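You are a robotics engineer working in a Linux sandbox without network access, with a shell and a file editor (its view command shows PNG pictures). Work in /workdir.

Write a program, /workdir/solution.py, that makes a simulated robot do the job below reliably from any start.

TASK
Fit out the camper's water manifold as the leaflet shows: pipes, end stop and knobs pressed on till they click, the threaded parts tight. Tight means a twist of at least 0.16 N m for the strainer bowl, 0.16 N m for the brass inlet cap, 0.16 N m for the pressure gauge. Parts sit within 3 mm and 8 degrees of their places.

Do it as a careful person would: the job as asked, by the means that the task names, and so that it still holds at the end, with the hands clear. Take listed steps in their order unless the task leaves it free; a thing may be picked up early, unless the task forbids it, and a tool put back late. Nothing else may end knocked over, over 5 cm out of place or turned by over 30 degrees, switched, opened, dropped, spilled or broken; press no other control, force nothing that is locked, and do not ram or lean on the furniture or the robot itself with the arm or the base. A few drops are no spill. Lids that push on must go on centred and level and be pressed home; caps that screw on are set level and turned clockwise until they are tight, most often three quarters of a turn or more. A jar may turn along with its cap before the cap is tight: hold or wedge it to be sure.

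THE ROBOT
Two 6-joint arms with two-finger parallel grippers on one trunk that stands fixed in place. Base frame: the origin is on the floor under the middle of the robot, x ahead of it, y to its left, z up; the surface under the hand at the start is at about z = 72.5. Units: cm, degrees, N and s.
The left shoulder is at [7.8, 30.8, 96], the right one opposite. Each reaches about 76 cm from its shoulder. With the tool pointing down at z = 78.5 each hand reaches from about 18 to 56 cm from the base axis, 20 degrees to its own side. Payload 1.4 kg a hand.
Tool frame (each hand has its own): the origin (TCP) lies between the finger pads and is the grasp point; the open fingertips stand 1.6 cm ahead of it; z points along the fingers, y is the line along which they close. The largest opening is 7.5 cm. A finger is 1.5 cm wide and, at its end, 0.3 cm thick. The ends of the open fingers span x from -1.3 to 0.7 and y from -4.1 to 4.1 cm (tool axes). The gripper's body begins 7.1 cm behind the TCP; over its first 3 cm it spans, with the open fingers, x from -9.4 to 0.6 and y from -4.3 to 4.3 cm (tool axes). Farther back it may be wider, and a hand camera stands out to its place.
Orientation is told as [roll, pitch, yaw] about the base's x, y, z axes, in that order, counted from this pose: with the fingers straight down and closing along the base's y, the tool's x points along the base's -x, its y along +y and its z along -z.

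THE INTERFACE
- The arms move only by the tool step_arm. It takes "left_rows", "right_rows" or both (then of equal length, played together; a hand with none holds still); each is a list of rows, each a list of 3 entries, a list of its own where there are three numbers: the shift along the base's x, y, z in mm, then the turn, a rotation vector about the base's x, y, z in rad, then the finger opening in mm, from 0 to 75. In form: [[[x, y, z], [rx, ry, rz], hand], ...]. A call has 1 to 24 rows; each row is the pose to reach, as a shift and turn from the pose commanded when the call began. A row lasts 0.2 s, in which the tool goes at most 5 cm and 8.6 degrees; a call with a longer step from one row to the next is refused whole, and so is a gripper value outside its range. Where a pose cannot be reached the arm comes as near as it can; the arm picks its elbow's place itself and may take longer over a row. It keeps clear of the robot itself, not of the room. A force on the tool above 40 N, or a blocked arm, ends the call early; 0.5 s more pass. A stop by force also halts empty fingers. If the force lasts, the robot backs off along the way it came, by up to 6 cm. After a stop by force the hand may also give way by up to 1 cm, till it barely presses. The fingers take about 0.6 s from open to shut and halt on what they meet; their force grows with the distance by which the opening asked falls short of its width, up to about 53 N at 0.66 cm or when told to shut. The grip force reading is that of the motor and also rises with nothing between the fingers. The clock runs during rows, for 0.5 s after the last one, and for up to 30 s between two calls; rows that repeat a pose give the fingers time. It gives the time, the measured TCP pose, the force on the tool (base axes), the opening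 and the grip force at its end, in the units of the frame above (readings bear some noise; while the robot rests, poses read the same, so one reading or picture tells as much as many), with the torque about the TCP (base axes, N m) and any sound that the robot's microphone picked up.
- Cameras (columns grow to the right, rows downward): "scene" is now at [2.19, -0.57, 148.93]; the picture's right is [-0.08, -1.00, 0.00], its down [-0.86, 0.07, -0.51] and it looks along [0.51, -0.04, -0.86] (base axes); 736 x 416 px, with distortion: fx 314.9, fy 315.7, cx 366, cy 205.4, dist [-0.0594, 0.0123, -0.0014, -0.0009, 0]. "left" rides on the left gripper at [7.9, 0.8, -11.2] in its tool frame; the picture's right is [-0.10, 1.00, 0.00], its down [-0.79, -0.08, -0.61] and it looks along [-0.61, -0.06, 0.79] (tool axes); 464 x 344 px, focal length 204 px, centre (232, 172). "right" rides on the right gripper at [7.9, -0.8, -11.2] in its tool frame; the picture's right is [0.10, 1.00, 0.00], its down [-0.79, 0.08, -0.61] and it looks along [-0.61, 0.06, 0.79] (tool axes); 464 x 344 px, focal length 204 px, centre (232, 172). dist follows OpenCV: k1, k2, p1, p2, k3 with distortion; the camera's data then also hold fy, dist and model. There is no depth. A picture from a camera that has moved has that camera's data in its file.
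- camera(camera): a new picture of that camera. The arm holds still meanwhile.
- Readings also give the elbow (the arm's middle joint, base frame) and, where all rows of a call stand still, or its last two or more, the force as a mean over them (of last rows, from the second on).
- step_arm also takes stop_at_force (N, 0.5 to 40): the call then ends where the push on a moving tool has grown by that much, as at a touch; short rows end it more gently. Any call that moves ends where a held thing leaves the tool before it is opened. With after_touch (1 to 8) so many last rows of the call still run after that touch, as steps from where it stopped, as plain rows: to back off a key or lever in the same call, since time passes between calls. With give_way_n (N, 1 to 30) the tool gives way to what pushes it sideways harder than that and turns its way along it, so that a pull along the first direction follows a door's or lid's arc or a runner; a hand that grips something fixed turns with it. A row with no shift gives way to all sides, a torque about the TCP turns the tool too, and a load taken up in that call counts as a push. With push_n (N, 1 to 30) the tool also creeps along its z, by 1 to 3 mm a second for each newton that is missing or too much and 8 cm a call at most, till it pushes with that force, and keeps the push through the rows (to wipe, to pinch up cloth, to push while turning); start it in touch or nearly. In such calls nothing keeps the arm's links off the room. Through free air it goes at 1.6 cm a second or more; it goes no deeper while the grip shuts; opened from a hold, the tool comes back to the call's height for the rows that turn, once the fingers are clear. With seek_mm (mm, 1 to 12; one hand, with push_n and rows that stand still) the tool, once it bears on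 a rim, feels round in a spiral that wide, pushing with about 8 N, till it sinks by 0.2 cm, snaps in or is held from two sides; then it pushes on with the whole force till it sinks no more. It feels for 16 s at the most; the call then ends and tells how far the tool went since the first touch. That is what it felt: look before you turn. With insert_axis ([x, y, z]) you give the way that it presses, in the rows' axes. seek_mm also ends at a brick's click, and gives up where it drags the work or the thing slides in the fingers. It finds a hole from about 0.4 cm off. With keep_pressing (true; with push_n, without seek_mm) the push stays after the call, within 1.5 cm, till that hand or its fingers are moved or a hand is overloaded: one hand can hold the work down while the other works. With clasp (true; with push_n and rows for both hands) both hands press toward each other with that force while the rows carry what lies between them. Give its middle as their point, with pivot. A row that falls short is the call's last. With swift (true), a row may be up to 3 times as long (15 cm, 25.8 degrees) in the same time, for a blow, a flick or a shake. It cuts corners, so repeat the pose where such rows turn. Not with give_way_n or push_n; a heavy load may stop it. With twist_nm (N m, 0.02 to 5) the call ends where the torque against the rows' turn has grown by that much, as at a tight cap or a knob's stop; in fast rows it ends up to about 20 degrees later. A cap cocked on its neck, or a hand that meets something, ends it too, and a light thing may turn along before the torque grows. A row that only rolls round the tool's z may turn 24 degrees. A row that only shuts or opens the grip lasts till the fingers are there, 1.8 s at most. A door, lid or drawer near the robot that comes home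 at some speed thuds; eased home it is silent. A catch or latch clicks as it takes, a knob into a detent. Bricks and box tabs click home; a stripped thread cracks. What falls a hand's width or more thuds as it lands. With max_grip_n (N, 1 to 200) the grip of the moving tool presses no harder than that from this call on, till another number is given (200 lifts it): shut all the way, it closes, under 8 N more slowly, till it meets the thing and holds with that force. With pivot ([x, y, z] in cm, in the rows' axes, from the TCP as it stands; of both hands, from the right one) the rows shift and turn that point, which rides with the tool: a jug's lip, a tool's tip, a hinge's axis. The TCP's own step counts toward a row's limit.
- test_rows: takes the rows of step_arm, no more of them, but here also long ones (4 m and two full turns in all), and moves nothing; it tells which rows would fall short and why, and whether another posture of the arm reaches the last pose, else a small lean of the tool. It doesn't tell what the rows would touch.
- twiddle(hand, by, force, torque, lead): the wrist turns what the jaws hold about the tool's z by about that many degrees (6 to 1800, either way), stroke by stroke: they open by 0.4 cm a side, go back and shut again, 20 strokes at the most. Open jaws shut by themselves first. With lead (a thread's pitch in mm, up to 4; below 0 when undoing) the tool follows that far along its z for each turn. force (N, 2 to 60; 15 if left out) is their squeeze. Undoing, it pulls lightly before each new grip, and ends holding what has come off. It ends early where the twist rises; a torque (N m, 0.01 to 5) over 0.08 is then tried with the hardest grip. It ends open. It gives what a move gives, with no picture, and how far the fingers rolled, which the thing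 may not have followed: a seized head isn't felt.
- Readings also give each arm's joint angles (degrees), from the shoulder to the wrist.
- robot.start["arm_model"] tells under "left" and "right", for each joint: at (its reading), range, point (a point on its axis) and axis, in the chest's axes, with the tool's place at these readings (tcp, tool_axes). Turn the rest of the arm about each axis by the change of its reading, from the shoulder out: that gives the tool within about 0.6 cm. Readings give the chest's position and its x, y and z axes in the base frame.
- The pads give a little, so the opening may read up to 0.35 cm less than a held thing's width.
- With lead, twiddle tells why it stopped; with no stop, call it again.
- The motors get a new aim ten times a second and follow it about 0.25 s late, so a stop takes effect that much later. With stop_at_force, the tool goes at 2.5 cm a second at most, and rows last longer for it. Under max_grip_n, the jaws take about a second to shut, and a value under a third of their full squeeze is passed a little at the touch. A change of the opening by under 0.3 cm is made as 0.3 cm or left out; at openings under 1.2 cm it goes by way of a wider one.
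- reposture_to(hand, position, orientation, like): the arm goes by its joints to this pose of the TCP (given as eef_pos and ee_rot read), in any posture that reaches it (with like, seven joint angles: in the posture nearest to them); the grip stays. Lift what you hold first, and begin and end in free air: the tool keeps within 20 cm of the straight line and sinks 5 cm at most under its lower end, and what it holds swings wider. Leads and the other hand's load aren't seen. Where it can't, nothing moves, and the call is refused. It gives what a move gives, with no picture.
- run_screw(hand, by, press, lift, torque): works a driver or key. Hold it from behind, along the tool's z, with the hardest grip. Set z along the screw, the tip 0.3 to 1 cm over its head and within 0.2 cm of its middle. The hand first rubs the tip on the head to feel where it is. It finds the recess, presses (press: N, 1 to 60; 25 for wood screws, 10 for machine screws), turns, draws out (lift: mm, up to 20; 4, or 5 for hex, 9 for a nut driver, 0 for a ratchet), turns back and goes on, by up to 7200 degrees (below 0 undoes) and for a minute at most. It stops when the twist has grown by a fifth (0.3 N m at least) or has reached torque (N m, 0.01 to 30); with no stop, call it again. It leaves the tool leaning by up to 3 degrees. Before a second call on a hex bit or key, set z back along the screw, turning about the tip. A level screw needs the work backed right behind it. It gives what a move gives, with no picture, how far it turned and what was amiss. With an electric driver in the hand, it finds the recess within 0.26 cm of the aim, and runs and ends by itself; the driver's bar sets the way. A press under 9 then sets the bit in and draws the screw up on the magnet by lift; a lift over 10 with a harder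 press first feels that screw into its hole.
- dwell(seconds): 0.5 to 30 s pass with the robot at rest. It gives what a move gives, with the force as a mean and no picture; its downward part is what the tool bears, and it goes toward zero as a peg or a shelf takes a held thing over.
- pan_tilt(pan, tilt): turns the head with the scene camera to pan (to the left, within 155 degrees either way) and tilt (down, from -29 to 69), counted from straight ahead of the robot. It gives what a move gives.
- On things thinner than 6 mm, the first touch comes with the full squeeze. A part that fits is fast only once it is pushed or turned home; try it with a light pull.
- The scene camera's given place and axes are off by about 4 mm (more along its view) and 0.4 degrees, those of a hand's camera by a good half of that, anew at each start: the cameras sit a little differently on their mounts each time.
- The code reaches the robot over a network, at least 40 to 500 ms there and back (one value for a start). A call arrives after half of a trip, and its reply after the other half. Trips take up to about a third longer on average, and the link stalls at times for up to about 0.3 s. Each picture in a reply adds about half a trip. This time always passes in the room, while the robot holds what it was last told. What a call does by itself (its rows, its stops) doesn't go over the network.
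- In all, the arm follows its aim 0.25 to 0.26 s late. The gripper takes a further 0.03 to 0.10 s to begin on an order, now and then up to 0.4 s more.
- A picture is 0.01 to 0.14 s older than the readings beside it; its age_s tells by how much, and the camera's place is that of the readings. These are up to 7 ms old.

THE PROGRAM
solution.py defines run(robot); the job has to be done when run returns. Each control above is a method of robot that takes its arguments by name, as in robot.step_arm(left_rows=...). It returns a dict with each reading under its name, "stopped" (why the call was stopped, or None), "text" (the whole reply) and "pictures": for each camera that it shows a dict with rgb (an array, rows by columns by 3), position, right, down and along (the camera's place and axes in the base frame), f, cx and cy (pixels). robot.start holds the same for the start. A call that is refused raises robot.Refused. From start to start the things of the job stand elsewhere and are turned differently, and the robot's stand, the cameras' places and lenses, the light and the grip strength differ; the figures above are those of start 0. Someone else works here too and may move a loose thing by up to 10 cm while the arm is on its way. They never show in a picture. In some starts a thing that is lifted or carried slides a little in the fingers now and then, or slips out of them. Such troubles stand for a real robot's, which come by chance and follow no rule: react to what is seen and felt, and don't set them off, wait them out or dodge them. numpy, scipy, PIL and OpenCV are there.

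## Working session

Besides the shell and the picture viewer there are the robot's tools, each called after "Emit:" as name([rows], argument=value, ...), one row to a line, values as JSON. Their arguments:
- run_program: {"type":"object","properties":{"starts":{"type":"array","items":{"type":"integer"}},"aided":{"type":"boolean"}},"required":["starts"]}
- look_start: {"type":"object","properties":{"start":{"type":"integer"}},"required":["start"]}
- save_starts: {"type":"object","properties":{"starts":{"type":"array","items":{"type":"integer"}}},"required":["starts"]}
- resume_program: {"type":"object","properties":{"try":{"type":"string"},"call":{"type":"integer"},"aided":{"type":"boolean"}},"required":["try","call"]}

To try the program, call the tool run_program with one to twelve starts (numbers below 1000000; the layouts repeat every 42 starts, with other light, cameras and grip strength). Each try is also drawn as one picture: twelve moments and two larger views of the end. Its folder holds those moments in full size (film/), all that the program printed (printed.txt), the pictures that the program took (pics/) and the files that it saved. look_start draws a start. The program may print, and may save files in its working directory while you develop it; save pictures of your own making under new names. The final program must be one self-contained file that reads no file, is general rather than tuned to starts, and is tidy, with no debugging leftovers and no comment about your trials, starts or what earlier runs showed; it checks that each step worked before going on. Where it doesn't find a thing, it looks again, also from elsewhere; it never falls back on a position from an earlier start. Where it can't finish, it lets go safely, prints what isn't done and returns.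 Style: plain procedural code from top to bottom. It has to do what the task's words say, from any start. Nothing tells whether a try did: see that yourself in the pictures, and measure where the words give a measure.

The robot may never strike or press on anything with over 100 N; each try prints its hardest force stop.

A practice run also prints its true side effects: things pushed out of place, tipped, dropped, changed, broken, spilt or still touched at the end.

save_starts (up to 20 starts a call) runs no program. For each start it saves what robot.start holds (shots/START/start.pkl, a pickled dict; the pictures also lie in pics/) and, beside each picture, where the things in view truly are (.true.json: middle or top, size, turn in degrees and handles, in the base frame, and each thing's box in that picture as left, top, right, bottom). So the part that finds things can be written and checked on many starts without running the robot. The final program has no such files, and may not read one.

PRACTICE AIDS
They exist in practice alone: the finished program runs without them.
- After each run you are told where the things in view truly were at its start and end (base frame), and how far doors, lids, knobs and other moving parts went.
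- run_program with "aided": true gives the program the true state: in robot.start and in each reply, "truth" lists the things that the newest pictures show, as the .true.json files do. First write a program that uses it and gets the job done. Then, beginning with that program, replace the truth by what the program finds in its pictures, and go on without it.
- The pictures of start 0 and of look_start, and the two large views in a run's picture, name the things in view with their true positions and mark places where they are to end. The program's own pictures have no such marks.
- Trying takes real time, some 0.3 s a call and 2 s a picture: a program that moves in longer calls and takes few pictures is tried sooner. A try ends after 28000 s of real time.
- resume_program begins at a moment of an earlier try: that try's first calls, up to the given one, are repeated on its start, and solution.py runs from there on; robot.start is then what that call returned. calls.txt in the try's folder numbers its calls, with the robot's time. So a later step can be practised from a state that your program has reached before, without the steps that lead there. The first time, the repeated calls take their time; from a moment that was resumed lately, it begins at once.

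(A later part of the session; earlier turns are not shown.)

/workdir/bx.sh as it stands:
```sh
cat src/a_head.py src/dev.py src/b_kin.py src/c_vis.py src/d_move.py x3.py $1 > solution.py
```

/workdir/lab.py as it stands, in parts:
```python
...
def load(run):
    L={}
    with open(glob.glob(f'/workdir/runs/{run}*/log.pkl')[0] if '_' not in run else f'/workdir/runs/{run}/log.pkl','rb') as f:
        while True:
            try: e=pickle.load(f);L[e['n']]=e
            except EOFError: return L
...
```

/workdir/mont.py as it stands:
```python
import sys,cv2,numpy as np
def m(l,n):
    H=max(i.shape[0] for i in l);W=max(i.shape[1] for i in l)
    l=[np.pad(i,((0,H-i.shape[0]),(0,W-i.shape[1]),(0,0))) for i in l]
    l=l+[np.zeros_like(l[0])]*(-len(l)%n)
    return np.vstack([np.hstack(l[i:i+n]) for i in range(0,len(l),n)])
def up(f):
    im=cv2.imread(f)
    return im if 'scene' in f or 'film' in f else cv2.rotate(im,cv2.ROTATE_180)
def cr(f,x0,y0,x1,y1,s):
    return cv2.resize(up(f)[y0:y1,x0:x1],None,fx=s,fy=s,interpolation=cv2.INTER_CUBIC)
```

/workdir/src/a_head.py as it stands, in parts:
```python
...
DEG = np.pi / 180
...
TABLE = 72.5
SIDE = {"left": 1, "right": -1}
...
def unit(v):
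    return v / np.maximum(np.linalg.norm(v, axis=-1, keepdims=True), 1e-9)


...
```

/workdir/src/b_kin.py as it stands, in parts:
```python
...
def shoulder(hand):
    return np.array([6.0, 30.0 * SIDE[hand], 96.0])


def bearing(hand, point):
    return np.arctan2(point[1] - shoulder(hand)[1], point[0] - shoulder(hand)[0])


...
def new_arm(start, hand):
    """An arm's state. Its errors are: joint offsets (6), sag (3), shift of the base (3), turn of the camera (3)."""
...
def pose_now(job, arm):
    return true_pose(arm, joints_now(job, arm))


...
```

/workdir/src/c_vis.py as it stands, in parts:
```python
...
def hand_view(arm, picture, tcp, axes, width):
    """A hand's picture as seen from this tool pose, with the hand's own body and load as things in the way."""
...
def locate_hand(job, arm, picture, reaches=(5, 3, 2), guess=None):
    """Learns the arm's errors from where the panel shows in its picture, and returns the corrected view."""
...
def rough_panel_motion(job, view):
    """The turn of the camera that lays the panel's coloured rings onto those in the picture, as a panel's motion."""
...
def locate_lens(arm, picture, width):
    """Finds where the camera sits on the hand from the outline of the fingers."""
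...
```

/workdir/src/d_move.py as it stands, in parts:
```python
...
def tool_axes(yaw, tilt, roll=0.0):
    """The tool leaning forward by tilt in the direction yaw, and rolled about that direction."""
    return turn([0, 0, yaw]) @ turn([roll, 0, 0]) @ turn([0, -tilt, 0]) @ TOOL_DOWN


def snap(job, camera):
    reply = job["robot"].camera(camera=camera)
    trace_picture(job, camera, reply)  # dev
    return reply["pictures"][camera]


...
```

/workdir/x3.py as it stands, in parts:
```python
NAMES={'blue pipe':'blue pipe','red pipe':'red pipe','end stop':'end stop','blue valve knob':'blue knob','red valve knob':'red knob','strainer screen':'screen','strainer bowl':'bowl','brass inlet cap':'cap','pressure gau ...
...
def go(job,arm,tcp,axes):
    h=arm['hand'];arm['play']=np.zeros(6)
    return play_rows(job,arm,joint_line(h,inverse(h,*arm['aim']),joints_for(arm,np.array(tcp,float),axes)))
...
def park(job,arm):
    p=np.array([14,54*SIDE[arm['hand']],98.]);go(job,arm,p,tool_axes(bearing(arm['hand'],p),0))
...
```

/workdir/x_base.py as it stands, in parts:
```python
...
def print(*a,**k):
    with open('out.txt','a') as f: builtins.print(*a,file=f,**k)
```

```bash
cd /workdir && cat src/c_vis.py src/d_move.py src/dev.py
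```

```text
# ---------------------------------------------------------------- fitting outlines to pictures

OPPONENT = np.array([[0.3, 0.4, 0.3], [0.7, -0.7, 0], [0.4, 0.4, -0.8]])


def new_view(picture):
    """A picture without distortion, with its camera's data."""
    image, f = picture["rgb"].astype(np.float32), picture["f"]
    if "dist" in picture:
        ideal = np.array([[f, 0, picture["cx"]], [0, f, picture["cy"]], [0, 0, 1]])
        real = ideal + np.diag([0, picture["fy"] - f, 0])
        maps = cv2.initUndistortRectifyMap(real, np.array(picture["dist"]), None, ideal, image.shape[1::-1], cv2.CV_32F)
        image = cv2.remap(image, *maps, cv2.INTER_CUBIC)
    axes = np.array([picture["right"], picture["down"], picture["along"]]).T
    return {"image": image, "f": f, "centre": np.array([picture["cx"], picture["cy"]]) - 0.5, "blocks": [],
            "at": np.array(picture["position"], float), "axes": turn(turn_vector(axes)),
            "free": np.ones(image.shape[:2], np.float32)}


def project(view, points):
    seen = (points - view["at"]) @ view["axes"]
    return seen[..., :2] / np.maximum(seen[..., 2:], 0.1) * view["f"] + view["centre"]


def rays(view, pixels):
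    flat = (pixels - view["centre"]) / view["f"]
    return unit(np.concatenate([flat, np.ones_like(flat[..., :1])], -1) @ view["axes"].T)


def on_level(view, pixels, height):
    """Where the rays through these pixels meet a level plane."""
    ways = rays(view, np.asarray(pixels, float))
    return view["at"] + ways * (height - view["at"][2]) / np.minimum(ways[..., 2:], -1e-3)


def sample(image, pixels):
    """The image's values at a two-dimensional array of pixels; zero outside."""
    return cv2.remap(image, pixels.astype(np.float32), None, cv2.INTER_LINEAR, borderValue=0)


def cast(view, pixels, drums, blocks):
    """The depth and colour that the drums and the dark convex blocks would show at these pixels."""
    ways = rays(view, pixels)
    axes = drums[:, 3:6] - drums[:, :3]
    offset = view["at"] - drums[:, :3]
    start, rate = (offset * unit(axes)).sum(1), ways @ unit(axes).T + 1e-9
    a, b, c = 1.000001 - rate ** 2, ways @ offset.T - rate * start, (offset ** 2).sum(1) - start ** 2
    outer, inner = [np.sqrt(np.maximum(b * b - a * (c - drums[:, k] ** 2), 0)) for k in (6, 7)]
    ends = -start / rate, (np.linalg.norm(axes, axis=1) - start) / rate
    enter = np.maximum((-b - outer) / a, np.minimum(*ends))
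    in_bore = np.abs(enter * a + b) < inner
    enter = np.where(in_bore, (inner - b) / a, enter)
    enter[(enter >= np.minimum((outer - b) / a, np.maximum(*ends))) | (enter < 0)] = 1e4
    ray, nearest = np.arange(len(ways)), enter.argmin(1)
    depth = enter[ray, nearest]
    colour = drums[nearest, 8:11] * np.where(in_bore[ray, nearest], 0.4, 1)[:, None]
    colour[depth == 1e4] = WOOD
    for planes in blocks:
        rate = ways @ planes[:, :3].T + 1e-9
        meet = -(planes[:, :3] @ view["at"] + planes[:, 3]) / rate
        enter = np.where(rate < 0, meet, 0).max(1)
        hit = (enter < np.where(rate > 0, meet, 1e4).min(1)) & (enter < depth)
        depth[hit], colour[hit] = enter[hit], DARK
    return depth, colour


def outline(view, drums, spacing):
    """Points on the drums' edges, as rows of place, tangent and the shift that rounds a corner off."""
    rows = [np.zeros((0, 9))]
    for row in drums:
        start, end, radius = row[:3], row[3:6], row[6]
        axis, to_lens = unit(end - start), view["at"] - (start + end) / 2
        density = view["f"] / max(np.linalg.norm(to_lens), 12) / spacing
        across = to_lens - (to_lens @ axis) * axis
        front, side = unit(across), np.cross(axis, unit(across))
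        angles = np.linspace(0, 2 * np.pi, max(int(6.3 * radius * density), 10), endpoint=False)[:, None]
        out, tangent = np.cos(angles) * front + np.sin(angles) * side, np.cos(angles) * side - np.sin(angles) * front
        for wanted, middle, rim, corner in ((row[11], end, radius, out + axis), (row[12], start, radius, out - axis),
                                            (row[14], end, row[7], axis - out)):
            if wanted:
                normal = unit(np.cross(tangent, middle + rim * out - view["at"]))
                jut = (normal * corner).sum(1, keepdims=True)
                rows.append(np.c_[middle + rim * out, tangent, -0.09 * normal * (jut - np.clip(jut, -1, 1))])
        lean = radius / max(np.linalg.norm(across), 1e-6)
        count = int(np.linalg.norm(end - start) * density * (front @ unit(to_lens)) + 0.5)
        if row[13] and lean < 1 and count:
            spine = start + (np.arange(count)[:, None] + 0.5) / count * (end - start)
            for sign in (-1, 1):
                flank = radius * (lean * front + sign * np.sqrt(1 - lean ** 2) * side)
                rows.append(np.c_[spine + flank, np.tile(np.r_[axis, 0, 0, 0], (count, 1))])
    return np.vstack(rows)


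def plate_outline(origin, axes):
    rows = []
    for along, count in ((0, 20), (1, 46)):
        way, out = np.eye(3)[along], np.eye(3)[1 - along]
        for t in np.linspace(-0.93, 0.93, count):
            rows += [np.r_[origin + axes @ (PLATE * (t * way + sign * out + max(top, 0.3) * UP)), axes @ way,
                           -0.05 * axes @ (sign * out + (2 * top - 1) * UP)] for sign in (-1, 1) for top in (0, 1)]
    return np.array(rows)


def image_normals(view, points, tangents):
    return unit(project(view, points + 0.01 * tangents) - project(view, points))[:, ::-1] * [1, -1]


def visible_edges(view, rows, drums, blocks):
    """Those outline points that show: place, normal in the picture, and the change of colour to expect."""
    pixels, normals = project(view, rows[:, :3]), image_normals(view, rows[:, :3], rows[:, 3:6])
    keep = sample(view["free"], pixels[:, None] + normals[:, None] * [[-1.5], [0], [1.5]]).min(1) > 0.99
    keep &= (rows[:, :3] - view["at"]) @ view["axes"][:, 2] > 3
    rows, pixels, normals = rows[keep], pixels[keep], normals[keep]
    before, after = [cast(view, pixels + s * normals, drums, blocks + view["blocks"]) for s in (-0.15, 0.15)]
    change = (after[1] - before[1]) @ OPPONENT.T
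    keep = np.minimum(before[0], after[0]) > np.linalg.norm(rows[:, :3] - view["at"], axis=1) - 0.4
    keep &= np.linalg.norm(change, axis=1) > 25
    return (rows[:, :3] + rows[:, 6:])[keep], normals[keep], unit(change[keep])


def find_edges(view, points, normals, changes, reach):
    """For each point the pixel of the best matching edge along its normal, and a weight."""
    if not len(points):
        return np.zeros((0, 2)), np.zeros(0)
    pixels, steps = project(view, points), np.arange(-reach - 1.5, reach + 1.6, 0.5)
    line = sample(view["image"], pixels[:, None] + normals[:, None] * steps[:, None]) @ OPPONENT.T
    slope, steps = (line[:, 4:] + line[:, 3:-1] - line[:, 1:-3] - line[:, :-4]) / 2, steps[2:-2]
    agree = np.einsum("nkc,nc->nk", slope, changes)
    score = np.maximum(agree, 0) ** 2 / (np.linalg.norm(slope, axis=2) + 1e-3)
    best = (score * np.exp(-0.5 * (steps / (reach + 0.5)) ** 2))[:, 1:-1].argmax(1) + 1
    each = np.arange(len(best))
    a, b, c = agree[each, best - 1], agree[each, best], agree[each, best + 1]
    shift = steps[best] + 0.5 * np.clip((c - a) / np.maximum(2 * (2 * b - a - c), 1e-3), -1, 1)
    return pixels + normals * shift[:, None], np.clip((score[each, best] - 4) / 20, 0, 1) * (np.abs(shift) < reach)


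def pixel_rates(view, points, normals, pivot):
    """How far each point moves along its normal for a shift (3) and a turn about the pivot (3)."""
    seen = (points - view["at"]) @ view["axes"]
    rate = np.c_[normals, -(normals * seen[:, :2]).sum(1) / seen[:, 2]] * view["f"] / seen[:, 2:] @ view["axes"].T
    return np.c_[rate, np.cross(points - pivot, rate)]


def fit_motion(view, edges_at, pivot, freedom, reaches, start=None):
    """The shift and turn about the pivot that brings an outline onto the picture's edges.

    The columns of freedom are the motions allowed, each one standard deviation long; edges_at(motion) gives
    the visible edges. Returns the multiples of those columns, their information, and the share and number
    of the points that match.
    """
    amounts = np.zeros(freedom.shape[1]) if start is None else start
    for reach in reaches:
        points, normals, changes = edges_at(freedom @ amounts)
        targets, strength = find_edges(view, points, normals, changes, reach)
        rates = pixel_rates(view, points, normals, pivot + (freedom @ amounts)[:3]) @ freedom
        misses = ((targets - project(view, points)) * normals).sum(1)
        for scale in (reach, reach / 2, reach / 3, reach / 3):
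            weights = strength / (1 + (misses / scale) ** 2) ** 2
            information = rates.T @ (rates * weights[:, None])
            step = np.linalg.solve(information + np.eye(len(amounts)), rates.T @ (weights * misses) - amounts)
            amounts, misses = amounts + step, misses - rates @ step
    matched = np.sum((strength > 0.15) & (np.abs(misses) < 0.9))
    return amounts, information, matched / max(len(points), 1), matched


def panel_edges(job, view, origin, axes, others):
    drums = panel_drums(origin, axes)
    rows = np.vstack([outline(view, drums, 3), plate_outline(origin, axes)])
    drums = np.vstack([drums] + [part_drums(p["kind"], origin + axes @ job["axes"].T @ (p["foot"] - job["origin"]),
                                            axes @ job["axes"].T @ p["axis"]) for p in others])
    return visible_edges(view, rows, np.vstack([drums] + view.get("held", [])),
                         [ConvexHull(box_corners(origin, axes, PLATE)).equations])


def fit_panel(job, view, freedom, reaches, start=None):
    others = [p for p in job["parts"] if p["state"] != "held"]

    def edges_at(motion):
        spin = turn(motion[3:])
        return panel_edges(job, view, job["origin"] + motion[:3], spin @ job["axes"], others)

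    return fit_motion(view, edges_at, job["origin"], freedom, reaches, start)


def surroundings(job, without=None):
    """The drums of the panel and of all parts at rest."""
    return np.vstack([panel_drums(job["origin"], job["axes"])] + [
        part_drums(p["kind"], p["foot"], p["axis"]) for p in job["parts"] if p is not without and p["state"] != "held"])


def fit_part(job, view, part, foot, axis, pivot, freedom, reaches):
    """Refines a part's pose from this guess. Returns foot, axis, and the share and number of matching points."""
    others = surroundings(job, part)
    plate = [ConvexHull(box_corners(job["origin"], job["axes"], PLATE)).equations]

    def pose_at(motion):
        return pivot + motion[:3] + turn(motion[3:]) @ (foot - pivot), turn(motion[3:]) @ axis

    def edges_at(motion):
        drums = part_drums(part["kind"], *pose_at(motion))
        return visible_edges(view, outline(view, drums, 1), np.vstack([drums, others]), plate)

    amounts, _, share, count = fit_motion(view, edges_at, pivot, freedom, reaches)
    return *pose_at(freedom @ amounts), share, count


def hand_view(arm, picture, tcp, axes, width):
    """A hand's picture as seen from this tool pose, with the hand's own body and load as things in the way."""
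    view = new_view(picture)
    view["at"], view["axes"] = lens_pose(arm, tcp, axes)
    fingers = [tcp + ((piece + [0, width / 2, 0]) * [1, sign, 1]) @ axes.T
               for sign in (-1, 1) for piece in (FINGER[:6], FINGER[3:])]
    body = box_corners(tcp + axes @ [-4.3, 0, -10], axes, [5, 7, 4.3])
    view["blocks"] = [ConvexHull(points).equations for points in fingers + [body]]
    covered = np.zeros(view["free"].shape, np.uint8)
    for points in fingers + [body]:
        cv2.fillConvexPoly(covered, cv2.convexHull(np.round(project(view, points)).astype(np.int32)), 1)
    view["covered"] = cv2.dilate(covered, np.ones((5, 5))) > 0
    view["free"] -= cv2.morphologyEx(covered, cv2.MORPH_GRADIENT, np.ones((3, 3)))
    if arm["held"]:
        foot, axis = arm["held"]["in hand"]
        view["held"] = [part_drums(arm["held"]["kind"], tcp + axes @ foot, axes @ axis)]
    return view


def panel_motions(job, arm, q, errors):
    """How the panel seems to move in the hand's picture for a change of each of the arm's errors."""
    tcp, axes = true_pose(arm, q, errors)
    columns = []
    for change in 1e-4 * np.eye(len(errors)):
        other, other_axes = true_pose(arm, q, errors + change)
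        spin = axes @ other_axes.T
        columns.append(1e4 * np.r_[tcp + spin @ (job["origin"] - other) - job["origin"], turn_vector(spin)])
    return np.array(columns).T


def locate_hand(job, arm, picture, reaches=(5, 3, 2), guess=None):
    """Learns the arm's errors from where the panel shows in its picture, and returns the corrected view."""
    q, width = joints_now(job, arm), job["reply"][arm["hand"] + "_width"]
    play = np.eye(15, 6) * DEG * np.array([0.14, 0.07, 0.07, 0.12, 0.14, 0.12])
    causes = np.c_[np.linalg.cholesky(arm["doubt"]), play]
    view = hand_view(arm, picture, *true_pose(arm, q, arm["errors"]), width)
    freedom = panel_motions(job, arm, q, arm["errors"]) @ causes
    start = None if guess is None else np.linalg.lstsq(freedom, guess, rcond=None)[0]
    amounts, information, share, count = fit_panel(job, view, freedom, reaches, start)
    arm["play"], good = np.zeros(6), share > 0.4 and count > 40
    if good:
        arm["errors"] = arm["errors"] + causes[:, :15] @ amounts[:15]
        arm["play"] = (play @ amounts[15:])[:6]
        if guess is None:
            spread = np.linalg.inv(0.3 * information + np.eye(21))[:15, :15]
            arm["doubt"] = causes[:, :15] @ spread @ causes[:, :15].T + 0.01 * play @ play.T
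    view = hand_view(arm, picture, *true_pose(arm, q), width)
    view["anchored"] = good
    trace('locate', arm['hand'], round(share, 2), count, 'play', arm['play'] / DEG)  # dev
    return view


def colour_masks(image):
    """Where the picture is clearly blue, and clearly red."""
    red, green, blue = np.moveaxis(image / (image.sum(2, keepdims=True) + 30), 2, 0)
    return blue - red > 0.15, red - 1.6 * green > 0.12


def rough_panel_motion(job, view):
    """The turn of the camera that lays the panel's coloured rings onto those in the picture, as a panel's motion."""
    drums = panel_drums(job["origin"], job["axes"])
    rings = [drums[(drums[:, 8:11] == colour).all(1), 3:6] for colour in (BLUE, RED)]
    maps = [cv2.GaussianBlur(mask.astype(np.float32), None, 4) for mask in colour_masks(view["image"])]
    best, angles = (-1, None), DEG * np.arange(-12, 12.1, 0.6)
    nods = Rotation.from_rotvec([view["axes"] @ [a, b, 0] for a in angles for b in angles]).as_matrix()
    for roll in DEG * np.arange(-14, 15, 2):
        spins = nods @ turn(view["axes"][:, 2] * roll)
        score = sum(np.sqrt(sample(m, project(view, view["at"] + (r - view["at"]) @ spins.transpose(0, 2, 1)))).sum(1)
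                    for m, r in zip(maps, rings))
        best = max(best, (score.max(), spins[score.argmax()]), key=lambda pair: pair[0])
    return np.r_[(best[1] - np.eye(3)) @ (job["origin"] - view["at"]), turn_vector(best[1])]


def locate_lens(arm, picture, width):
    """Finds where the camera sits on the hand from the outline of the fingers."""
    view = new_view(picture)
    view["at"], view["axes"] = arm["lens"], arm["lens axes"]
    points, tangents, outward = [], [], []
    for sign in (-1, 1):
        for start, end, out in (([0.7, 0.3, 1], [0.7, 0.52, -0.3], 1), ([0.7, 0.76, -1.2], [0.7, 1.92, -4], 1),
                                ([-0.65, 0, 1.15], [-2.55, 0, -0.8], -1)):
            line = (np.linspace(start, end, 15) + [0, width / 2, 0]) * [1, sign, 1]
            points += list(line)
            tangents += [unit(line[1] - line[0])] * 15
            outward += [[0, sign * out, 0]] * 15
    points, tangents = np.array(points), np.array(tangents)
    normals = image_normals(view, points, tangents)
    normals *= np.sign(((project(view, points + outward) - project(view, points)) * normals).sum(1))[:, None]
    brighter = np.tile(unit(OPPONENT @ np.subtract(WHITE, DARK)), (len(points), 1))
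    freedom = 0.6 * np.eye(6, 3)
    amounts, _, share, _ = fit_motion(view, lambda motion: (points + motion[:3], normals, brighter),
                                      np.zeros(3), freedom, (12, 8, 4, 2))
    trace('lens', share, freedom @ amounts)  # dev
    if share > 0.6:
        arm["lens"] = arm["lens"] - (freedom @ amounts)[:3]
    return share > 0.6


# ---------------------------------------------------------------- moving

def play_rows(job, arm, poses, **options):
    """Sends poses, as the motors read them, in calls of 24 rows; stops at the first call that ends early."""
    poses = [pose for start, end in zip([arm["aim"]] + poses, poses) for pose in straight_line(start, end)]
    for first in range(0, len(poses), 24):
        (aim, aim_axes), batch = arm["aim"], poses[first:first + 24]
        rows = [[(10 * (tcp - aim)).tolist(), turn_vector(axes @ aim_axes.T).tolist(), 10 * arm["opening"]]
                for tcp, axes in batch]
        job["reply"] = reply = job["robot"].step_arm(**{arm["hand"] + "_rows": rows}, **options)
        arm["aim"] = batch[-1]
        trace_move(arm, reply, options)  # dev
        if reply["stopped"]:
            arm["aim"], arm["aim known"] = read_pose(reply, arm["hand"]), False
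            break
    return job["reply"]


def joint_line(hand, start, end, pace=1.0):
    """Poses along a straight line in the joints, close enough to each other to be rows."""
    count = max(int(np.abs(end - start).max() / (8 * DEG * pace)), 1)
    while True:
        poses = [forward(hand, q) for q in np.linspace(start, end, count + 1)]
        if all(np.linalg.norm(a[0] - b[0]) < 4.5 * pace and np.linalg.norm(turn_vector(a[1] @ b[1].T)) < 0.14 * pace
               for a, b in zip(poses, poses[1:])):
            return poses[1:]
        count += 1 + count // 8


def straight_line(start, end, step=4.5):
    """Poses along a straight line in space, at most step apart."""
    shift, spin = end[0] - start[0], turn_vector(end[1] @ start[1].T)
    count = int(max(np.linalg.norm(shift) / step, np.linalg.norm(spin) / 0.14)) + 1
    return [(start[0] + t * shift, turn(t * spin) @ start[1]) for t in np.arange(1, count + 1) / count]


def shaken(hand, poses, sizes):
    """The poses with a small to and fro in every joint, which keeps the joints from sticking."""
    return [forward(hand, inverse(hand, *pose) + (-1) ** k * size * STICTION)
            for k, (pose, size) in enumerate(zip(poses, sizes))]


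def glide(job, arm, tcp, axes, step=1.5, **options):
    """Moves straight to a true pose."""
    end = forward(arm["hand"], joints_for(arm, tcp, axes))
    return play_rows(job, arm, straight_line(arm["aim"], end, step), **options)


def settle(job, arm, tcp, axes, within=0.1, size=2.6, tries=3):
    """Moves to a true pose nearby and shakes the joints' friction out, till the tool is within so much of it."""
    hand = arm["hand"]
    end = forward(hand, joints_for(arm, tcp, axes))
    for _ in range(tries):
        way = straight_line(arm["aim"], end, 1.5)
        if play_rows(job, arm, way + shaken(hand, [end] * 18, np.r_[np.linspace(size, 0.6, 17), 0]))["stopped"]:
            raise Setback("the arm met something")
        read, read_axes = read_pose(job["reply"], hand)
        trust = 0.4 if arm["aim known"] and np.linalg.norm(read - end[0]) < 0.4 else 1
        arm["aim"] = end[0] + trust * (read - end[0]), turn(trust * turn_vector(read_axes @ end[1].T)) @ end[1]
        arm["aim known"] = True
        trace('  settle', 10 * (read - end[0]))  # dev
        if np.linalg.norm((read - end[0]) * [1, 1, 0.5]) < within:
            break


def set_fingers(job, arm, opening, force=200):
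    arm["opening"] = float(np.clip(opening, 0, 7.5))
    return play_rows(job, arm, [arm["aim"]] * 3, max_grip_n=force)[arm["hand"] + "_width"]


def tool_axes(yaw, tilt, roll=0.0):
    """The tool leaning forward by tilt in the direction yaw, and rolled about that direction."""
    return turn([0, 0, yaw]) @ turn([roll, 0, 0]) @ turn([0, -tilt, 0]) @ TOOL_DOWN


def snap(job, camera):
    reply = job["robot"].camera(camera=camera)
    trace_picture(job, camera, reply)  # dev
    return reply["pictures"][camera]


def look(job, arm):
    return locate_hand(job, arm, snap(job, arm["hand"]))


import pickle, copy, time
np.set_printoptions(precision=2,suppress=True,linewidth=200)
LOG=[];NCALL=[0];TRUTH=[[]]
def trace(*a):
    with open('out.txt','a') as f: print(f'[{NCALL[0]}]',*[round(float(x),2) if isinstance(x,(float,np.floating)) else x for x in a],file=f)
def trace_move(arm,r,options):
    NCALL[0]+=1;TRUTH[0]=r.get('truth',[])
    extra=[l for l in r['text'].split('\n') if not l.startswith(('left','right','chest','head','time','stops so far'))]
    h=arm['hand']
    with open('moves.pkl','ab') as f: pickle.dump(dict(n=NCALL[0],hand=h,aim=arm['aim'],opt=options,r={k:v for k,v in r.items()}),f)
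    extra=[l.replace('; the commanded pose is now the measured one',' C=M') for l in extra]
    if extra or r['stopped'] or set(options)-{'max_grip_n','twist_nm'}: trace('   >>',options,extra,r[h+'_eef_pos'],'F',r[h+'_contact_force'],'M',r[h+'_moment'],'w',r[h+'_width'],r[h+'_grasp_force'])
def trace_picture(job,cam,r):
    NCALL[0]+=1;TRUTH[0]=r.get('truth',[])
    with open('log.pkl','ab') as f: pickle.dump(dict(n=NCALL[0],cam=cam,pic=r['pictures'][cam],truth=r.get('truth'),job={k:v for k,v in job.items() if k!='robot'}),f)
def truth_near(p):
    T=[t for t in TRUTH[0] if t['size'][0]<5]
    return min(T,key=lambda t:np.linalg.norm(np.array(t['centre'])-p)) if T else None
def tr(job,tag,part,foot,axis,*more):
    c=foot+axis*length_of(part['kind'])/2;t=truth_near(c)
    trace(tag,part['kind'],'foot',foot-job['origin'],'ax',(axis[:2]/DEG).round(1) if axis[2]>.9 else axis,*more,*(['| err mm',(10*(c-t['centre'])).round(1),'tilt',t['tilt'],t['foot_top_z'][0],'yaw',t['yaw']] if t else []))
```

```bash
cd /workdir && cat x3.py x3c.py lab.py t3.py
```

```text
NAMES={'blue pipe':'blue pipe','red pipe':'red pipe','end stop':'end stop','blue valve knob':'blue knob','red valve knob':'red knob','strainer screen':'screen','strainer bowl':'bowl','brass inlet cap':'cap','pressure gauge':'gauge'}
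TIP={'blue pipe':4.3,'red pipe':4.3,'blue knob':1.,'red knob':1.,'cap':.3,'screen':1.7,'bowl':2.2,'gauge':1.8}
def go(job,arm,tcp,axes):
    h=arm['hand'];arm['play']=np.zeros(6)
    return play_rows(job,arm,joint_line(h,inverse(h,*arm['aim']),joints_for(arm,np.array(tcp,float),axes)))
def setup(robot,hands=SIDE):
    job=dict(robot=robot,reply=robot.start,arms={h:new_arm(robot.start,h) for h in SIDE},parts=[],axes=np.eye(3))
    for h,arm in job['arms'].items(): park(job,arm)
    snap(job,'scene')
    for t in TRUTH[0]+robot.start['truth']:
        if t['name']=='manifold panel': job['origin']=np.array([round(t['centre'][0]-4.3)+4.3,t['centre'][1],TABLE])
    if 'origin' not in job: job['origin']=np.array([49.3,3,TABLE])
    for t in TRUTH[0]:
        if t['name'] in NAMES and t['tilt']<5: job['parts'].append(dict(kind=NAMES[t['name']],foot=np.array(t['centre'][:2]+t['foot_top_z'][:1]),axis=UP,state='loose'))
    for h in hands:
        arm=job['arms'][h];s=SIDE[h]
        for i,(d,t,y) in enumerate([([-4,8,19],18,0),([-1,8,14],25,35),([1,6,14],30,-25)]):
            p=job['origin']+np.array(d)*[1,s,1];go(job,arm,p,tool_axes(bearing(h,p)+y*s*DEG,t*DEG))
            pic=snap(job,h)
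            if i==0:
                locate_lens(arm,pic,job['reply'][h+'_width'])
                v=hand_view(arm,pic,*pose_now(job,arm),7.5)
                locate_hand(job,arm,pic,(6,4,3),rough_panel_motion(job,v))
            locate_hand(job,arm,pic)
        trace(arm['errors'][:9]/DEG,arm['errors'][9:12])
        park(job,arm)
    return job
def park(job,arm):
    p=np.array([14,54*SIDE[arm['hand']],98.]);go(job,arm,p,tool_axes(bearing(arm['hand'],p),0))
def pick(job,arm,part,tilt,dyaw=0):
    k=part['kind'];h=arm['hand'];R=tool_axes(bearing(h,part['foot'])+dyaw*DEG,tilt*DEG)
    def at(): return part['foot']+UP*(TIP[k]+.5*np.cos(tilt*DEG)+.7*np.sin(tilt*DEG))-R@PAD
    arm['opening']=min(2*radius_of(k)+2.2,7.5)
    go(job,arm,at()*[1,1,0]+[0,0,90],R);glide(job,arm,at()+UP*3.5,R);settle(job,arm,at()+UP*3.5,R,.3)
    v=look(job,arm)
    t=min([t for t in TRUTH[0] if NAMES.get(t['name'])==k and not any(p is not part and np.linalg.norm(p['foot'][:2]-t['centre'][:2])<1 for p in job['parts'])] or [dict(centre=part['foot'])],key=lambda t:np.linalg.norm(part['foot']-t['centre']))
    if np.linalg.norm(part['foot'][:2]-t['centre'][:2])>.8:
        trace('MOVED');part['foot'][:2]=t['centre'][:2];glide(job,arm,pose_now(job,arm)[0]*[1,1,0]+[0,0,90],R);return pick(job,arm,part,tilt,dyaw)
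    f,a,sh,n=fit_part(job,v,part,part['foot'],UP,part['foot'],np.diag([.5,.5,.2,.005,.005,.005]),(6,3,2));tr(job,'see',part,f,a,sh,n)
    part['foot']=f
    settle(job,arm,at(),R,.15,2)
    v=look(job,arm)
    f,a,sh,n=fit_part(job,v,part,part['foot'],UP,part['foot'],np.diag([.3,.3,.2,.005,.005,.005]),(4,3,2));tr(job,'see2',part,f,a,sh,n)
    w=set_fingers(job,arm,0);p,R2=pose_now(job,arm)
    part['in hand']=(R2.T@(f-p)*[1,0,1],unit(R2.T@UP*[1,0,1]));part['state']='held';arm['held']=part
    trace('in hand',*part['in hand'])
    glide(job,arm,at()+UP*3,R,.4);glide(job,arm,at()*[1,1,0]+[0,0,90],R)
def held(job,arm):
    part=arm['held'];v=look(job,arm);p,R=pose_now(job,arm);f,a=part['in hand']
    fr=np.kron(np.eye(2),R)@np.diag([.3,.1,.3,.02,.08,.02])
    f,a,sh,n=fit_part(job,v,part,p+R@f,R@a,p+R@PAD,fr,(5,3,2));tr(job,'held',part,f,a,sh,n,'moved',10*(R.T@(f-p)-part['in hand'][0]))
    part['in hand']=(R.T@(f-p),R.T@a);return f,a
def over(arm,foot,R):
    f,a=arm['held']['in hand'];R=swing(R@a,UP)@R;return foot-R@f,R
def hover(job,arm,seat,tilt,dyaw=0,gap=.5):
    S=job['origin']+seat[1:];R=tool_axes(bearing(arm['hand'],S)+dyaw*DEG,tilt*DEG)
    go(job,arm,*over(arm,S+UP*7,R));settle(job,arm,*over(arm,S+UP*(gap+.7),R),.3)
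    for i in range(2):
        held(job,arm);settle(job,arm,*over(arm,S+UP*gap,R))
    held(job,arm)
    return S,R
def state(job,arm,tag):
    p,R=pose_now(job,arm);f,a=arm['held']['in hand'];tr(job,tag,arm['held'],p+R@f,R@a,job['reply'][arm['hand']+'_contact_force'])
def release(job,arm):
    part=arm['held'];p,R=pose_now(job,arm);f,a=part['in hand'];part.update(foot=p+R@f,axis=R@a,state='fitted');arm['held']=None
    set_fingers(job,arm,2*radius_of(part['kind'])+1.4);glide(job,arm,p+UP*4,R,.5)
    v=look(job,arm);f,a,sh,n=fit_part(job,v,part,part['foot'],UP,part['foot'],np.diag([.3,.3,.3,.05,.05,.05]),(6,3,2));tr(job,'END',part,f,a,sh,n);part['foot']=f
    glide(job,arm,p*[1,1,0]+[0,0,92],R)
def nearest(job,kind):
    return min([p for p in job['parts'] if p['kind']==kind and p['state']=='loose'],key=lambda p:p['foot'][0])
def lean(arm,foot,R,F):
    return leaning(arm['hand'],joints_for(arm,*over(arm,foot,R)),arm['held']['in hand'][0],F)
def foot_now(job,arm):
    p,R=pose_now(job,arm);return p+R@arm['held']['in hand'][0]
def enter(job,arm,S,R,off,size,deep,twist=0):
    h=arm['hand'];T=S+np.r_[off,0];out=unit((S-shoulder(h))*[1,1,0]);side=np.cross(UP,out);B=np.array([out,side,UP])
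    P=[lean(arm,T+UP*z,R,0) for z in np.r_[[.6]*3,np.linspace(.6,-.15,12),[-.15]*3]]
    play_rows(job,arm,shaken(h,P,[size]*99)+P[-1:]);corr=np.zeros(3);log=[]
    for i in range(14):
        f=foot_now(job,arm);log.append(str((10*B@(f-S)).round().astype(int)))
        if f[2]<S[2]-dict(pipe=.8,knob=.5,screen=.8,bowl=.16,cap=.3,gauge=.3)[arm['held']['kind'].split()[-1]]: break
        want=T+(0.04*max(i-1,0)**.7*2)*(np.cos(i*1.3)*out+np.sin(i*1.3)*side)
        if i: corr+=.7*(last-f)*[1,1,0]
        last=want
        e=lean(arm,np.r_[(want+corr)[:2],min(f[2],S[2])-.15],R,1.)
        play_rows(job,arm,shaken(h,[e]*8,[size]*99)+[e])
    trace(arm['held']['kind'],off,size,i,*log)
    return i<13
def lift(job,arm,S,R):
    e=lean(arm,S+UP*.8,R,0);w=straight_line(arm['aim'],e,.2)+[e]*4
    play_rows(job,arm,shaken(arm['hand'],w,[1.5]*99)+[e]);held(job,arm)
def run(robot):
    job=setup(robot);arm=job['arms']['left']
    for h,seat,tilt,gap in(('right',STEPS[0][3],30,.6),('left',STEPS[1][2],25,.6),('left',STEPS[2][0],25,.6),('left',STEPS[3][0],25,3.5),('left',STEPS[4][1],10,.6),('right',STEPS[4][0],5,.6)):
        if h!=arm['hand']: park(job,arm)
        arm=job['arms'][h];part=nearest(job,seat[0]);k=seat[0];thread=k in('bowl','cap','gauge')
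        pick(job,arm,part,tilt);S,R=hover(job,arm,seat,tilt,30*thread,gap)
        if gap>1: lift(job,arm,S,R)
        for i,(off,size) in enumerate([([0,0],1.5),([.2,0],2),([0,.2],1.5),([-.2,0],2),([0,-.2],1.5),([0,0],2)]*3):
            ok=enter(job,arm,S,R,off,size,.7 if thread else 1.1)
            if (i>=5 or thread) and ok: state(job,arm,'in');break
            lift(job,arm,S,R)
        if not ok: trace('FAIL');return
        if not thread:
            Z=job['origin']+[*seat[1:3],dict(pipe=3.7,knob=4.85,screen=4.2)[k.split()[-1]]];F0=0
            for F in np.arange(2.5,5.1 if k=='screen' else 33,2.5):
                P=[lean(arm,Z,R,f) for f in np.linspace(F0,F,6)];F0=F
                r=play_rows(job,arm,shaken(h,P,[1.3]*99)+P[-1:])
                if r['stopped'] or 'heard' in r['text']: break
            play_rows(job,arm,straight_line(arm['aim'],lean(arm,Z,R,0),1.5))
        else:
            y0=bearing(h,S);grip=12 if k!='cap' else 16;hits=0;trace('grip',set_fingers(job,arm,0,grip),job['reply'][h+'_grasp_force'])
            def arc(a,b,n,z,F): return [lean(arm,np.r_[S[:2],z],tool_axes(y0+y*DEG,tilt*DEG),F) for y in np.linspace(a,b,n)]
            for n in range(22):
                z=truth_near(S+UP*(length_of(k)/2))['foot_top_z'][0];z=[t for t in TRUTH[0] if NAMES.get(t['name'])==k][0]['foot_top_z'][0]
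                r=play_rows(job,arm,arc(30,-40,16,z,2 if n==0 else .5),**({'twist_nm':.3} if hits<2 else {}));t=[t for t in TRUTH[0] if NAMES.get(t['name'])==k][0]
                Rr=pose_now(job,arm)[1]
                trace('turn',n,t['yaw'],t['tilt'],t['foot_top_z'][0],t['centre'],'hand',(np.arctan2(-Rr[0,1],Rr[1,1])-y0)/DEG,'dz',foot_now(job,arm)-np.r_[S[:2],z],'M',r[h+'_moment'])
                hits+=bool(r['stopped']) or hits>=2
                if hits>4 or 'crack' in r['text']: break
                if hits>2: grip*=1.8
                set_fingers(job,arm,2*radius_of(k)+1.6)
                P=arc((np.arctan2(-Rr[0,1],Rr[1,1])-y0)/DEG,30,12,z,0);P+=P[-1:]*10
                play_rows(job,arm,shaken(h,P,np.r_[[1.5]*12,np.linspace(2,.8,9),0]));set_fingers(job,arm,0,grip)
        release(job,arm)
    park(job,arm)
import os,sys,glob,json
for _f in sorted(glob.glob('/workdir/src/[a-z]_*.py'))[:1]+['/workdir/src/dev.py']+sorted(glob.glob('/workdir/src/[a-z]_*.py'))[1:]: exec(compile(open(_f).read(),_f,'exec'))
import mont
VERB=[0]
def trace(*a):
    if VERB[0]: print(*a)
def load(run):
    L={}
    with open(glob.glob(f'/workdir/runs/{run}*/log.pkl')[0] if '_' not in run else f'/workdir/runs/{run}/log.pkl','rb') as f:
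        while True:
            try: e=pickle.load(f);L[e['n']]=e
            except EOFError: return L
def view_of(e):
    job=copy.deepcopy(e['job']);return job,locate_hand(job,job['arms'][e['cam']],e['pic'])
def zoom(view,c,half=3.2,size=400,pts=(),rot=True):
    p=project(view,np.array(c,float));h=half*view['f']/np.linalg.norm(c-view['at']);s=size/2/h*(-1 if rot else 1)
    M=np.array([[s,0,size/2-s*p[0]],[0,s,size/2-s*p[1]]]);im=np.clip(cv2.warpAffine(view['image'],M,(size,size),flags=cv2.INTER_CUBIC),0,255).astype(np.uint8)[...,::-1].copy()
    for P,col in zip(pts,[(0,255,0),(255,0,255),(0,255,255),(255,255,0)]):
        if len(P):
            for u in project(view,P)@M[:,:2].T+M[:,2]: cv2.circle(im,(int(u[0]*16),int(u[1]*16)),12,col,-1,cv2.LINE_AA,4)
    return im
def edge_pts(view,kind,foot,axis):
    d=part_drums(kind,foot,axis);return visible_edges(view,outline(view,d,1.5),d,[])[0]
NAMES={'blue pipe':'blue pipe','red pipe':'red pipe','end stop':'end stop','blue valve knob':'blue knob','red valve knob':'red knob','strainer screen':'screen','strainer bowl':'bowl','brass inlet cap':'cap','pressure gauge':'gauge'}
from lab import *
def moves(run):
    L={}
    with open(glob.glob(f'/workdir/runs/{run}*/moves.pkl')[0],'rb') as f:
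        while True:
            try: e=pickle.load(f);L[e['n']]=e
            except EOFError: return L
if __name__=='__main__':
  M=moves('009')
  for n in [141]+list(range(97,104))+list(range(125,131))+[39,67,185,303,401,402]:
    e=M[n];h=e['hand'];qa=inverse(h,*e['aim']);q=inverse(h,*read_pose(e['r'],h));p,R=forward(h,q)
    J=np.array([np.r_[(forward(h,q+d)[0]-p)/100,turn_vector(forward(h,q+d)[1]@R.T)]*1e5 for d in np.eye(6)*1e-5]).T
    tau=-J.T@np.r_[e['r'][h+'_contact_force'],e['r'][h+'_moment']]
    print(n,(q/DEG).round(0),'dq',((qa-q)/DEG).round(1),'tau',tau.round(1),'K',(tau/(qa-q)).round(0))
```

View /workdir/start0/pics/000_scene.png

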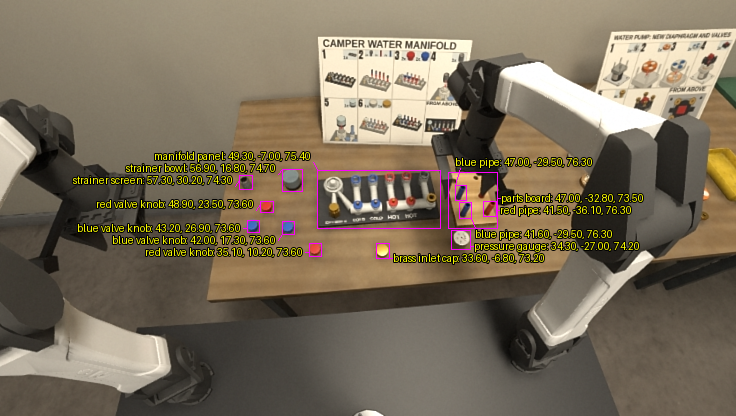

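```bash
cd /workdir && ls runs runs/013* shots/0 shots/0/pics && cat mont.py feas.py && python -c "
import json
for t in json.load(open('shots/3/pics/'+sorted(__import__('os').listdir('shots/3/pics'))[-1])): print(t)
"
```

```text
runs:
002_start1
004_start0
005_start17
005_start3
005_start8
006_start21
007_start21
008_start21
009_start21
010_start0
011_start0
012_start0
013_start0

runs/013_start0:
calls.txt
film
film.png
moves.pkl
out.txt
printed.txt
solution.py

shots/0:
pics
start.pkl

shots/0/pics:
000_left.json
000_left.png
000_left.true.json
000_right.json
000_right.png
000_right.true.json
000_scene.json
000_scene.png
000_scene.true.json
import sys,cv2,numpy as np
def m(l,n):
    H=max(i.shape[0] for i in l);W=max(i.shape[1] for i in l)
    l=[np.pad(i,((0,H-i.shape[0]),(0,W-i.shape[1]),(0,0))) for i in l]
    l=l+[np.zeros_like(l[0])]*(-len(l)%n)
    return np.vstack([np.hstack(l[i:i+n]) for i in range(0,len(l),n)])
def up(f):
    im=cv2.imread(f)
    return im if 'scene' in f or 'film' in f else cv2.rotate(im,cv2.ROTATE_180)
def cr(f,x0,y0,x1,y1,s):
    return cv2.resize(up(f)[y0:y1,x0:x1],None,fx=s,fy=s,interpolation=cv2.INTER_CUBIC)
from ba1 import *
import glob
from x_base import DOWN
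M0,plate=model(G)
def layout(s):
    seen={}
    for f in glob.glob(f'shots/{s}/pics/*.true.json'):
        for t in json.load(open(f))['things']: seen[(t['name'],tuple(t['centre']))]=t
    return list(seen.values())
def dist(P,M):
    W=M[:,3:6]-M[:,:3];L=np.linalg.norm(W,axis=1);W=W/L[:,None];d=P[:,None]-M[:,:3];z=(d*W).sum(2)
    r=np.linalg.norm(d-z[...,None]*W,axis=2)-M[:,6];z=np.abs(z-L/2)-L/2
    return (np.hypot(np.maximum(r,0),np.maximum(z,0))+np.minimum(np.maximum(r,z),0)).min(1)
if __name__=='__main__':
 for s in range(40):
    T=layout(s);pn=[t for t in T if t['name']=='manifold panel']
    if not pn: continue
    c=np.array(pn[0]['centre'][:2]+[TABLE]);M=M0.copy();M[:,:3]+=c;M[:,3:6]+=c
    out=[]
    for t in T:
        if t['size'][0]>5: continue
        O=np.vstack([M]+[post(*u['centre'][:2],*u['foot_top_z'],u['size'][0]/2,RED) for u in T if u is not t and u['size'][0]<5])
        ok={}
        for h in SIDE:
            for th in range(0,60,4):
                for dy in range(-90,91,15):
                    a=np.arctan2(t['centre'][1]-30*SIDE[h],t['centre'][0]-6)+np.radians(dy)
                    R=rz(a)@ry(-np.radians(th))@DOWN;g=np.array(t['centre'][:2]+[t['foot_top_z'][1]-.6 if t['tilt']<20 else 73.7])
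                    p=g-R@[0,0,.9]
                    q=ik(h,p,R)
                    if q is None or q[2]<np.radians(-76.24+12): continue
                    cam=p+R@[8.6,.8*SIDE[h],-12.1]
                    if cam[2]-1.9>TABLE+.3 and dist(cam[None],O)[0]>2.2: ok.setdefault(h,set()).add(th)
        if not ok or min(min(v) for v in ok.values())>=36: out.append(f"{t['name']} {t['centre'][:2]} r={min(np.hypot(t['centre'][0]-6,t['centre'][1]-30*k) for k in(1,-1)):.1f} "+(str({h[0]:(min(v),max(v)) for h,v in ok.items()}) if ok else 'NONE'))
    print(s,c[:2],out)
time_s
things
```

```bash
cd /workdir && python -c "
import json
for s in (3,37):
  for t in json.load(open(f'shots/{s}/pics/000_scene.true.json'))['things']:
    if t['name'] in ('pressure gauge','end stop','parts board','manifold panel'): print(t)
"; cat runs/013_start0/printed.txt | tail -5; tail -3 runs/013_start0/calls.txt | cut -c1-300; df -h . | tail -1; du -sh runs
```

```text
{'name': 'end stop', 'centre': [61.3, 9.3, 73.5], 'size': [2.3, 2.3, 3.8], 'yaw': -92.0, 'tilt': 81, 'foot_top_z': [71.9, 75.1], 'box': [356, 122, 369, 135]}
{'name': 'pressure gauge', 'centre': [36.7, -28.3, 74.1], 'size': [4.2, 4.2, 3.5], 'yaw': 28.0, 'tilt': 46, 'foot_top_z': [71.1, 77.0], 'box': [483, 207, 501, 224]}
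{'name': 'manifold panel', 'centre': [49.4, 3.0, 75.4], 'size': [33.0, 15.3, 5.8], 'yaw': -90.0, 'tilt': 0, 'foot_top_z': [72.5, 78.3], 'box': [319, 136, 436, 194]}
{'name': 'parts board', 'centre': [46.9, -25.4, 73.5], 'size': [11.0, 17.0, 2.0], 'yaw': -75.0, 'tilt': 0, 'foot_top_z': [72.5, 74.5], 'box': [463, 152, 507, 212]}
{'name': 'pressure gauge', 'centre': [35.9, -42.9, 74.6], 'size': [4.2, 4.2, 3.5], 'yaw': 115.0, 'tilt': 92, 'foot_top_z': [72.1, 77.0], 'box': [501, 227, 519, 243]}
{'name': 'parts board', 'centre': [46.4, -35.7, 73.5], 'size': [11.0, 17.0, 2.0], 'yaw': -76.0, 'tilt': 0, 'foot_top_z': [72.5, 74.5], 'box': [448, 178, 506, 236]}
{'name': 'manifold panel', 'centre': [54.3, -7.0, 75.4], 'size': [33.0, 15.3, 5.8], 'yaw': -90.0, 'tilt': 0, 'foot_top_z': [72.5, 78.3], 'box': [324, 164, 434, 212]}
524 1408.5 s step_arm
525 1410.0 s step_arm
526 1415.1 s step_arm
/dev/vda        252G  2.2G   79G   3% /
393M	runs
```

```bash
cd /workdir && cat > x5.py <<'EOF'
def run(robot):
    job=dict(robot=robot,reply=robot.start,arms={h:new_arm(robot.start,h) for h in SIDE},parts=[],axes=np.eye(3))
    for h,arm in job['arms'].items(): park(job,arm)
    T=list(robot.start['truth'])
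    for pan,tilt in ((0,58),(22,52),(-28,52)):
        robot.pan_tilt(pan=pan,tilt=tilt);snap(job,'scene');T+=TRUTH[0]
    job['origin']=np.array([[t['centre'][0],t['centre'][1],TABLE] for t in T if t['name']=='manifold panel'][0])
    for h in SIDE:
        arm=job['arms'][h];s=SIDE[h]
        for i,(d,t,y) in enumerate([([-4,8,19],18,0),([-1,8,14],25,35),([1,6,14],30,-25)]):
            p=job['origin']+np.array(d)*[1,s,1];go(job,arm,p,tool_axes(bearing(h,p)+y*s*DEG,t*DEG))
            pic=snap(job,h)
            if i==0:
                locate_lens(arm,pic,job['reply'][h+'_width'])
                v=hand_view(arm,pic,*pose_now(job,arm),7.5)
                locate_hand(job,arm,pic,(6,4,3),rough_panel_motion(job,v))
            locate_hand(job,arm,pic)
        seen=set()
        for t in T:
            if t['name'] in NAMES and t['name'] not in seen and t['centre'][1]*s>0:
                seen.add(t['name']);p=np.array(t['centre'][:2]+[87]);out=unit((p-shoulder(h))*[1,1,0]);r=(p-shoulder(h))@out
                p-=out*max(r-44,0)*.6
                go(job,arm,p,tool_axes(bearing(h,p),max(r-44,0)*1.2*DEG));snap(job,h)
        park(job,arm)
EOF
sh bx.sh x5.py
```

```text
(no output)
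```

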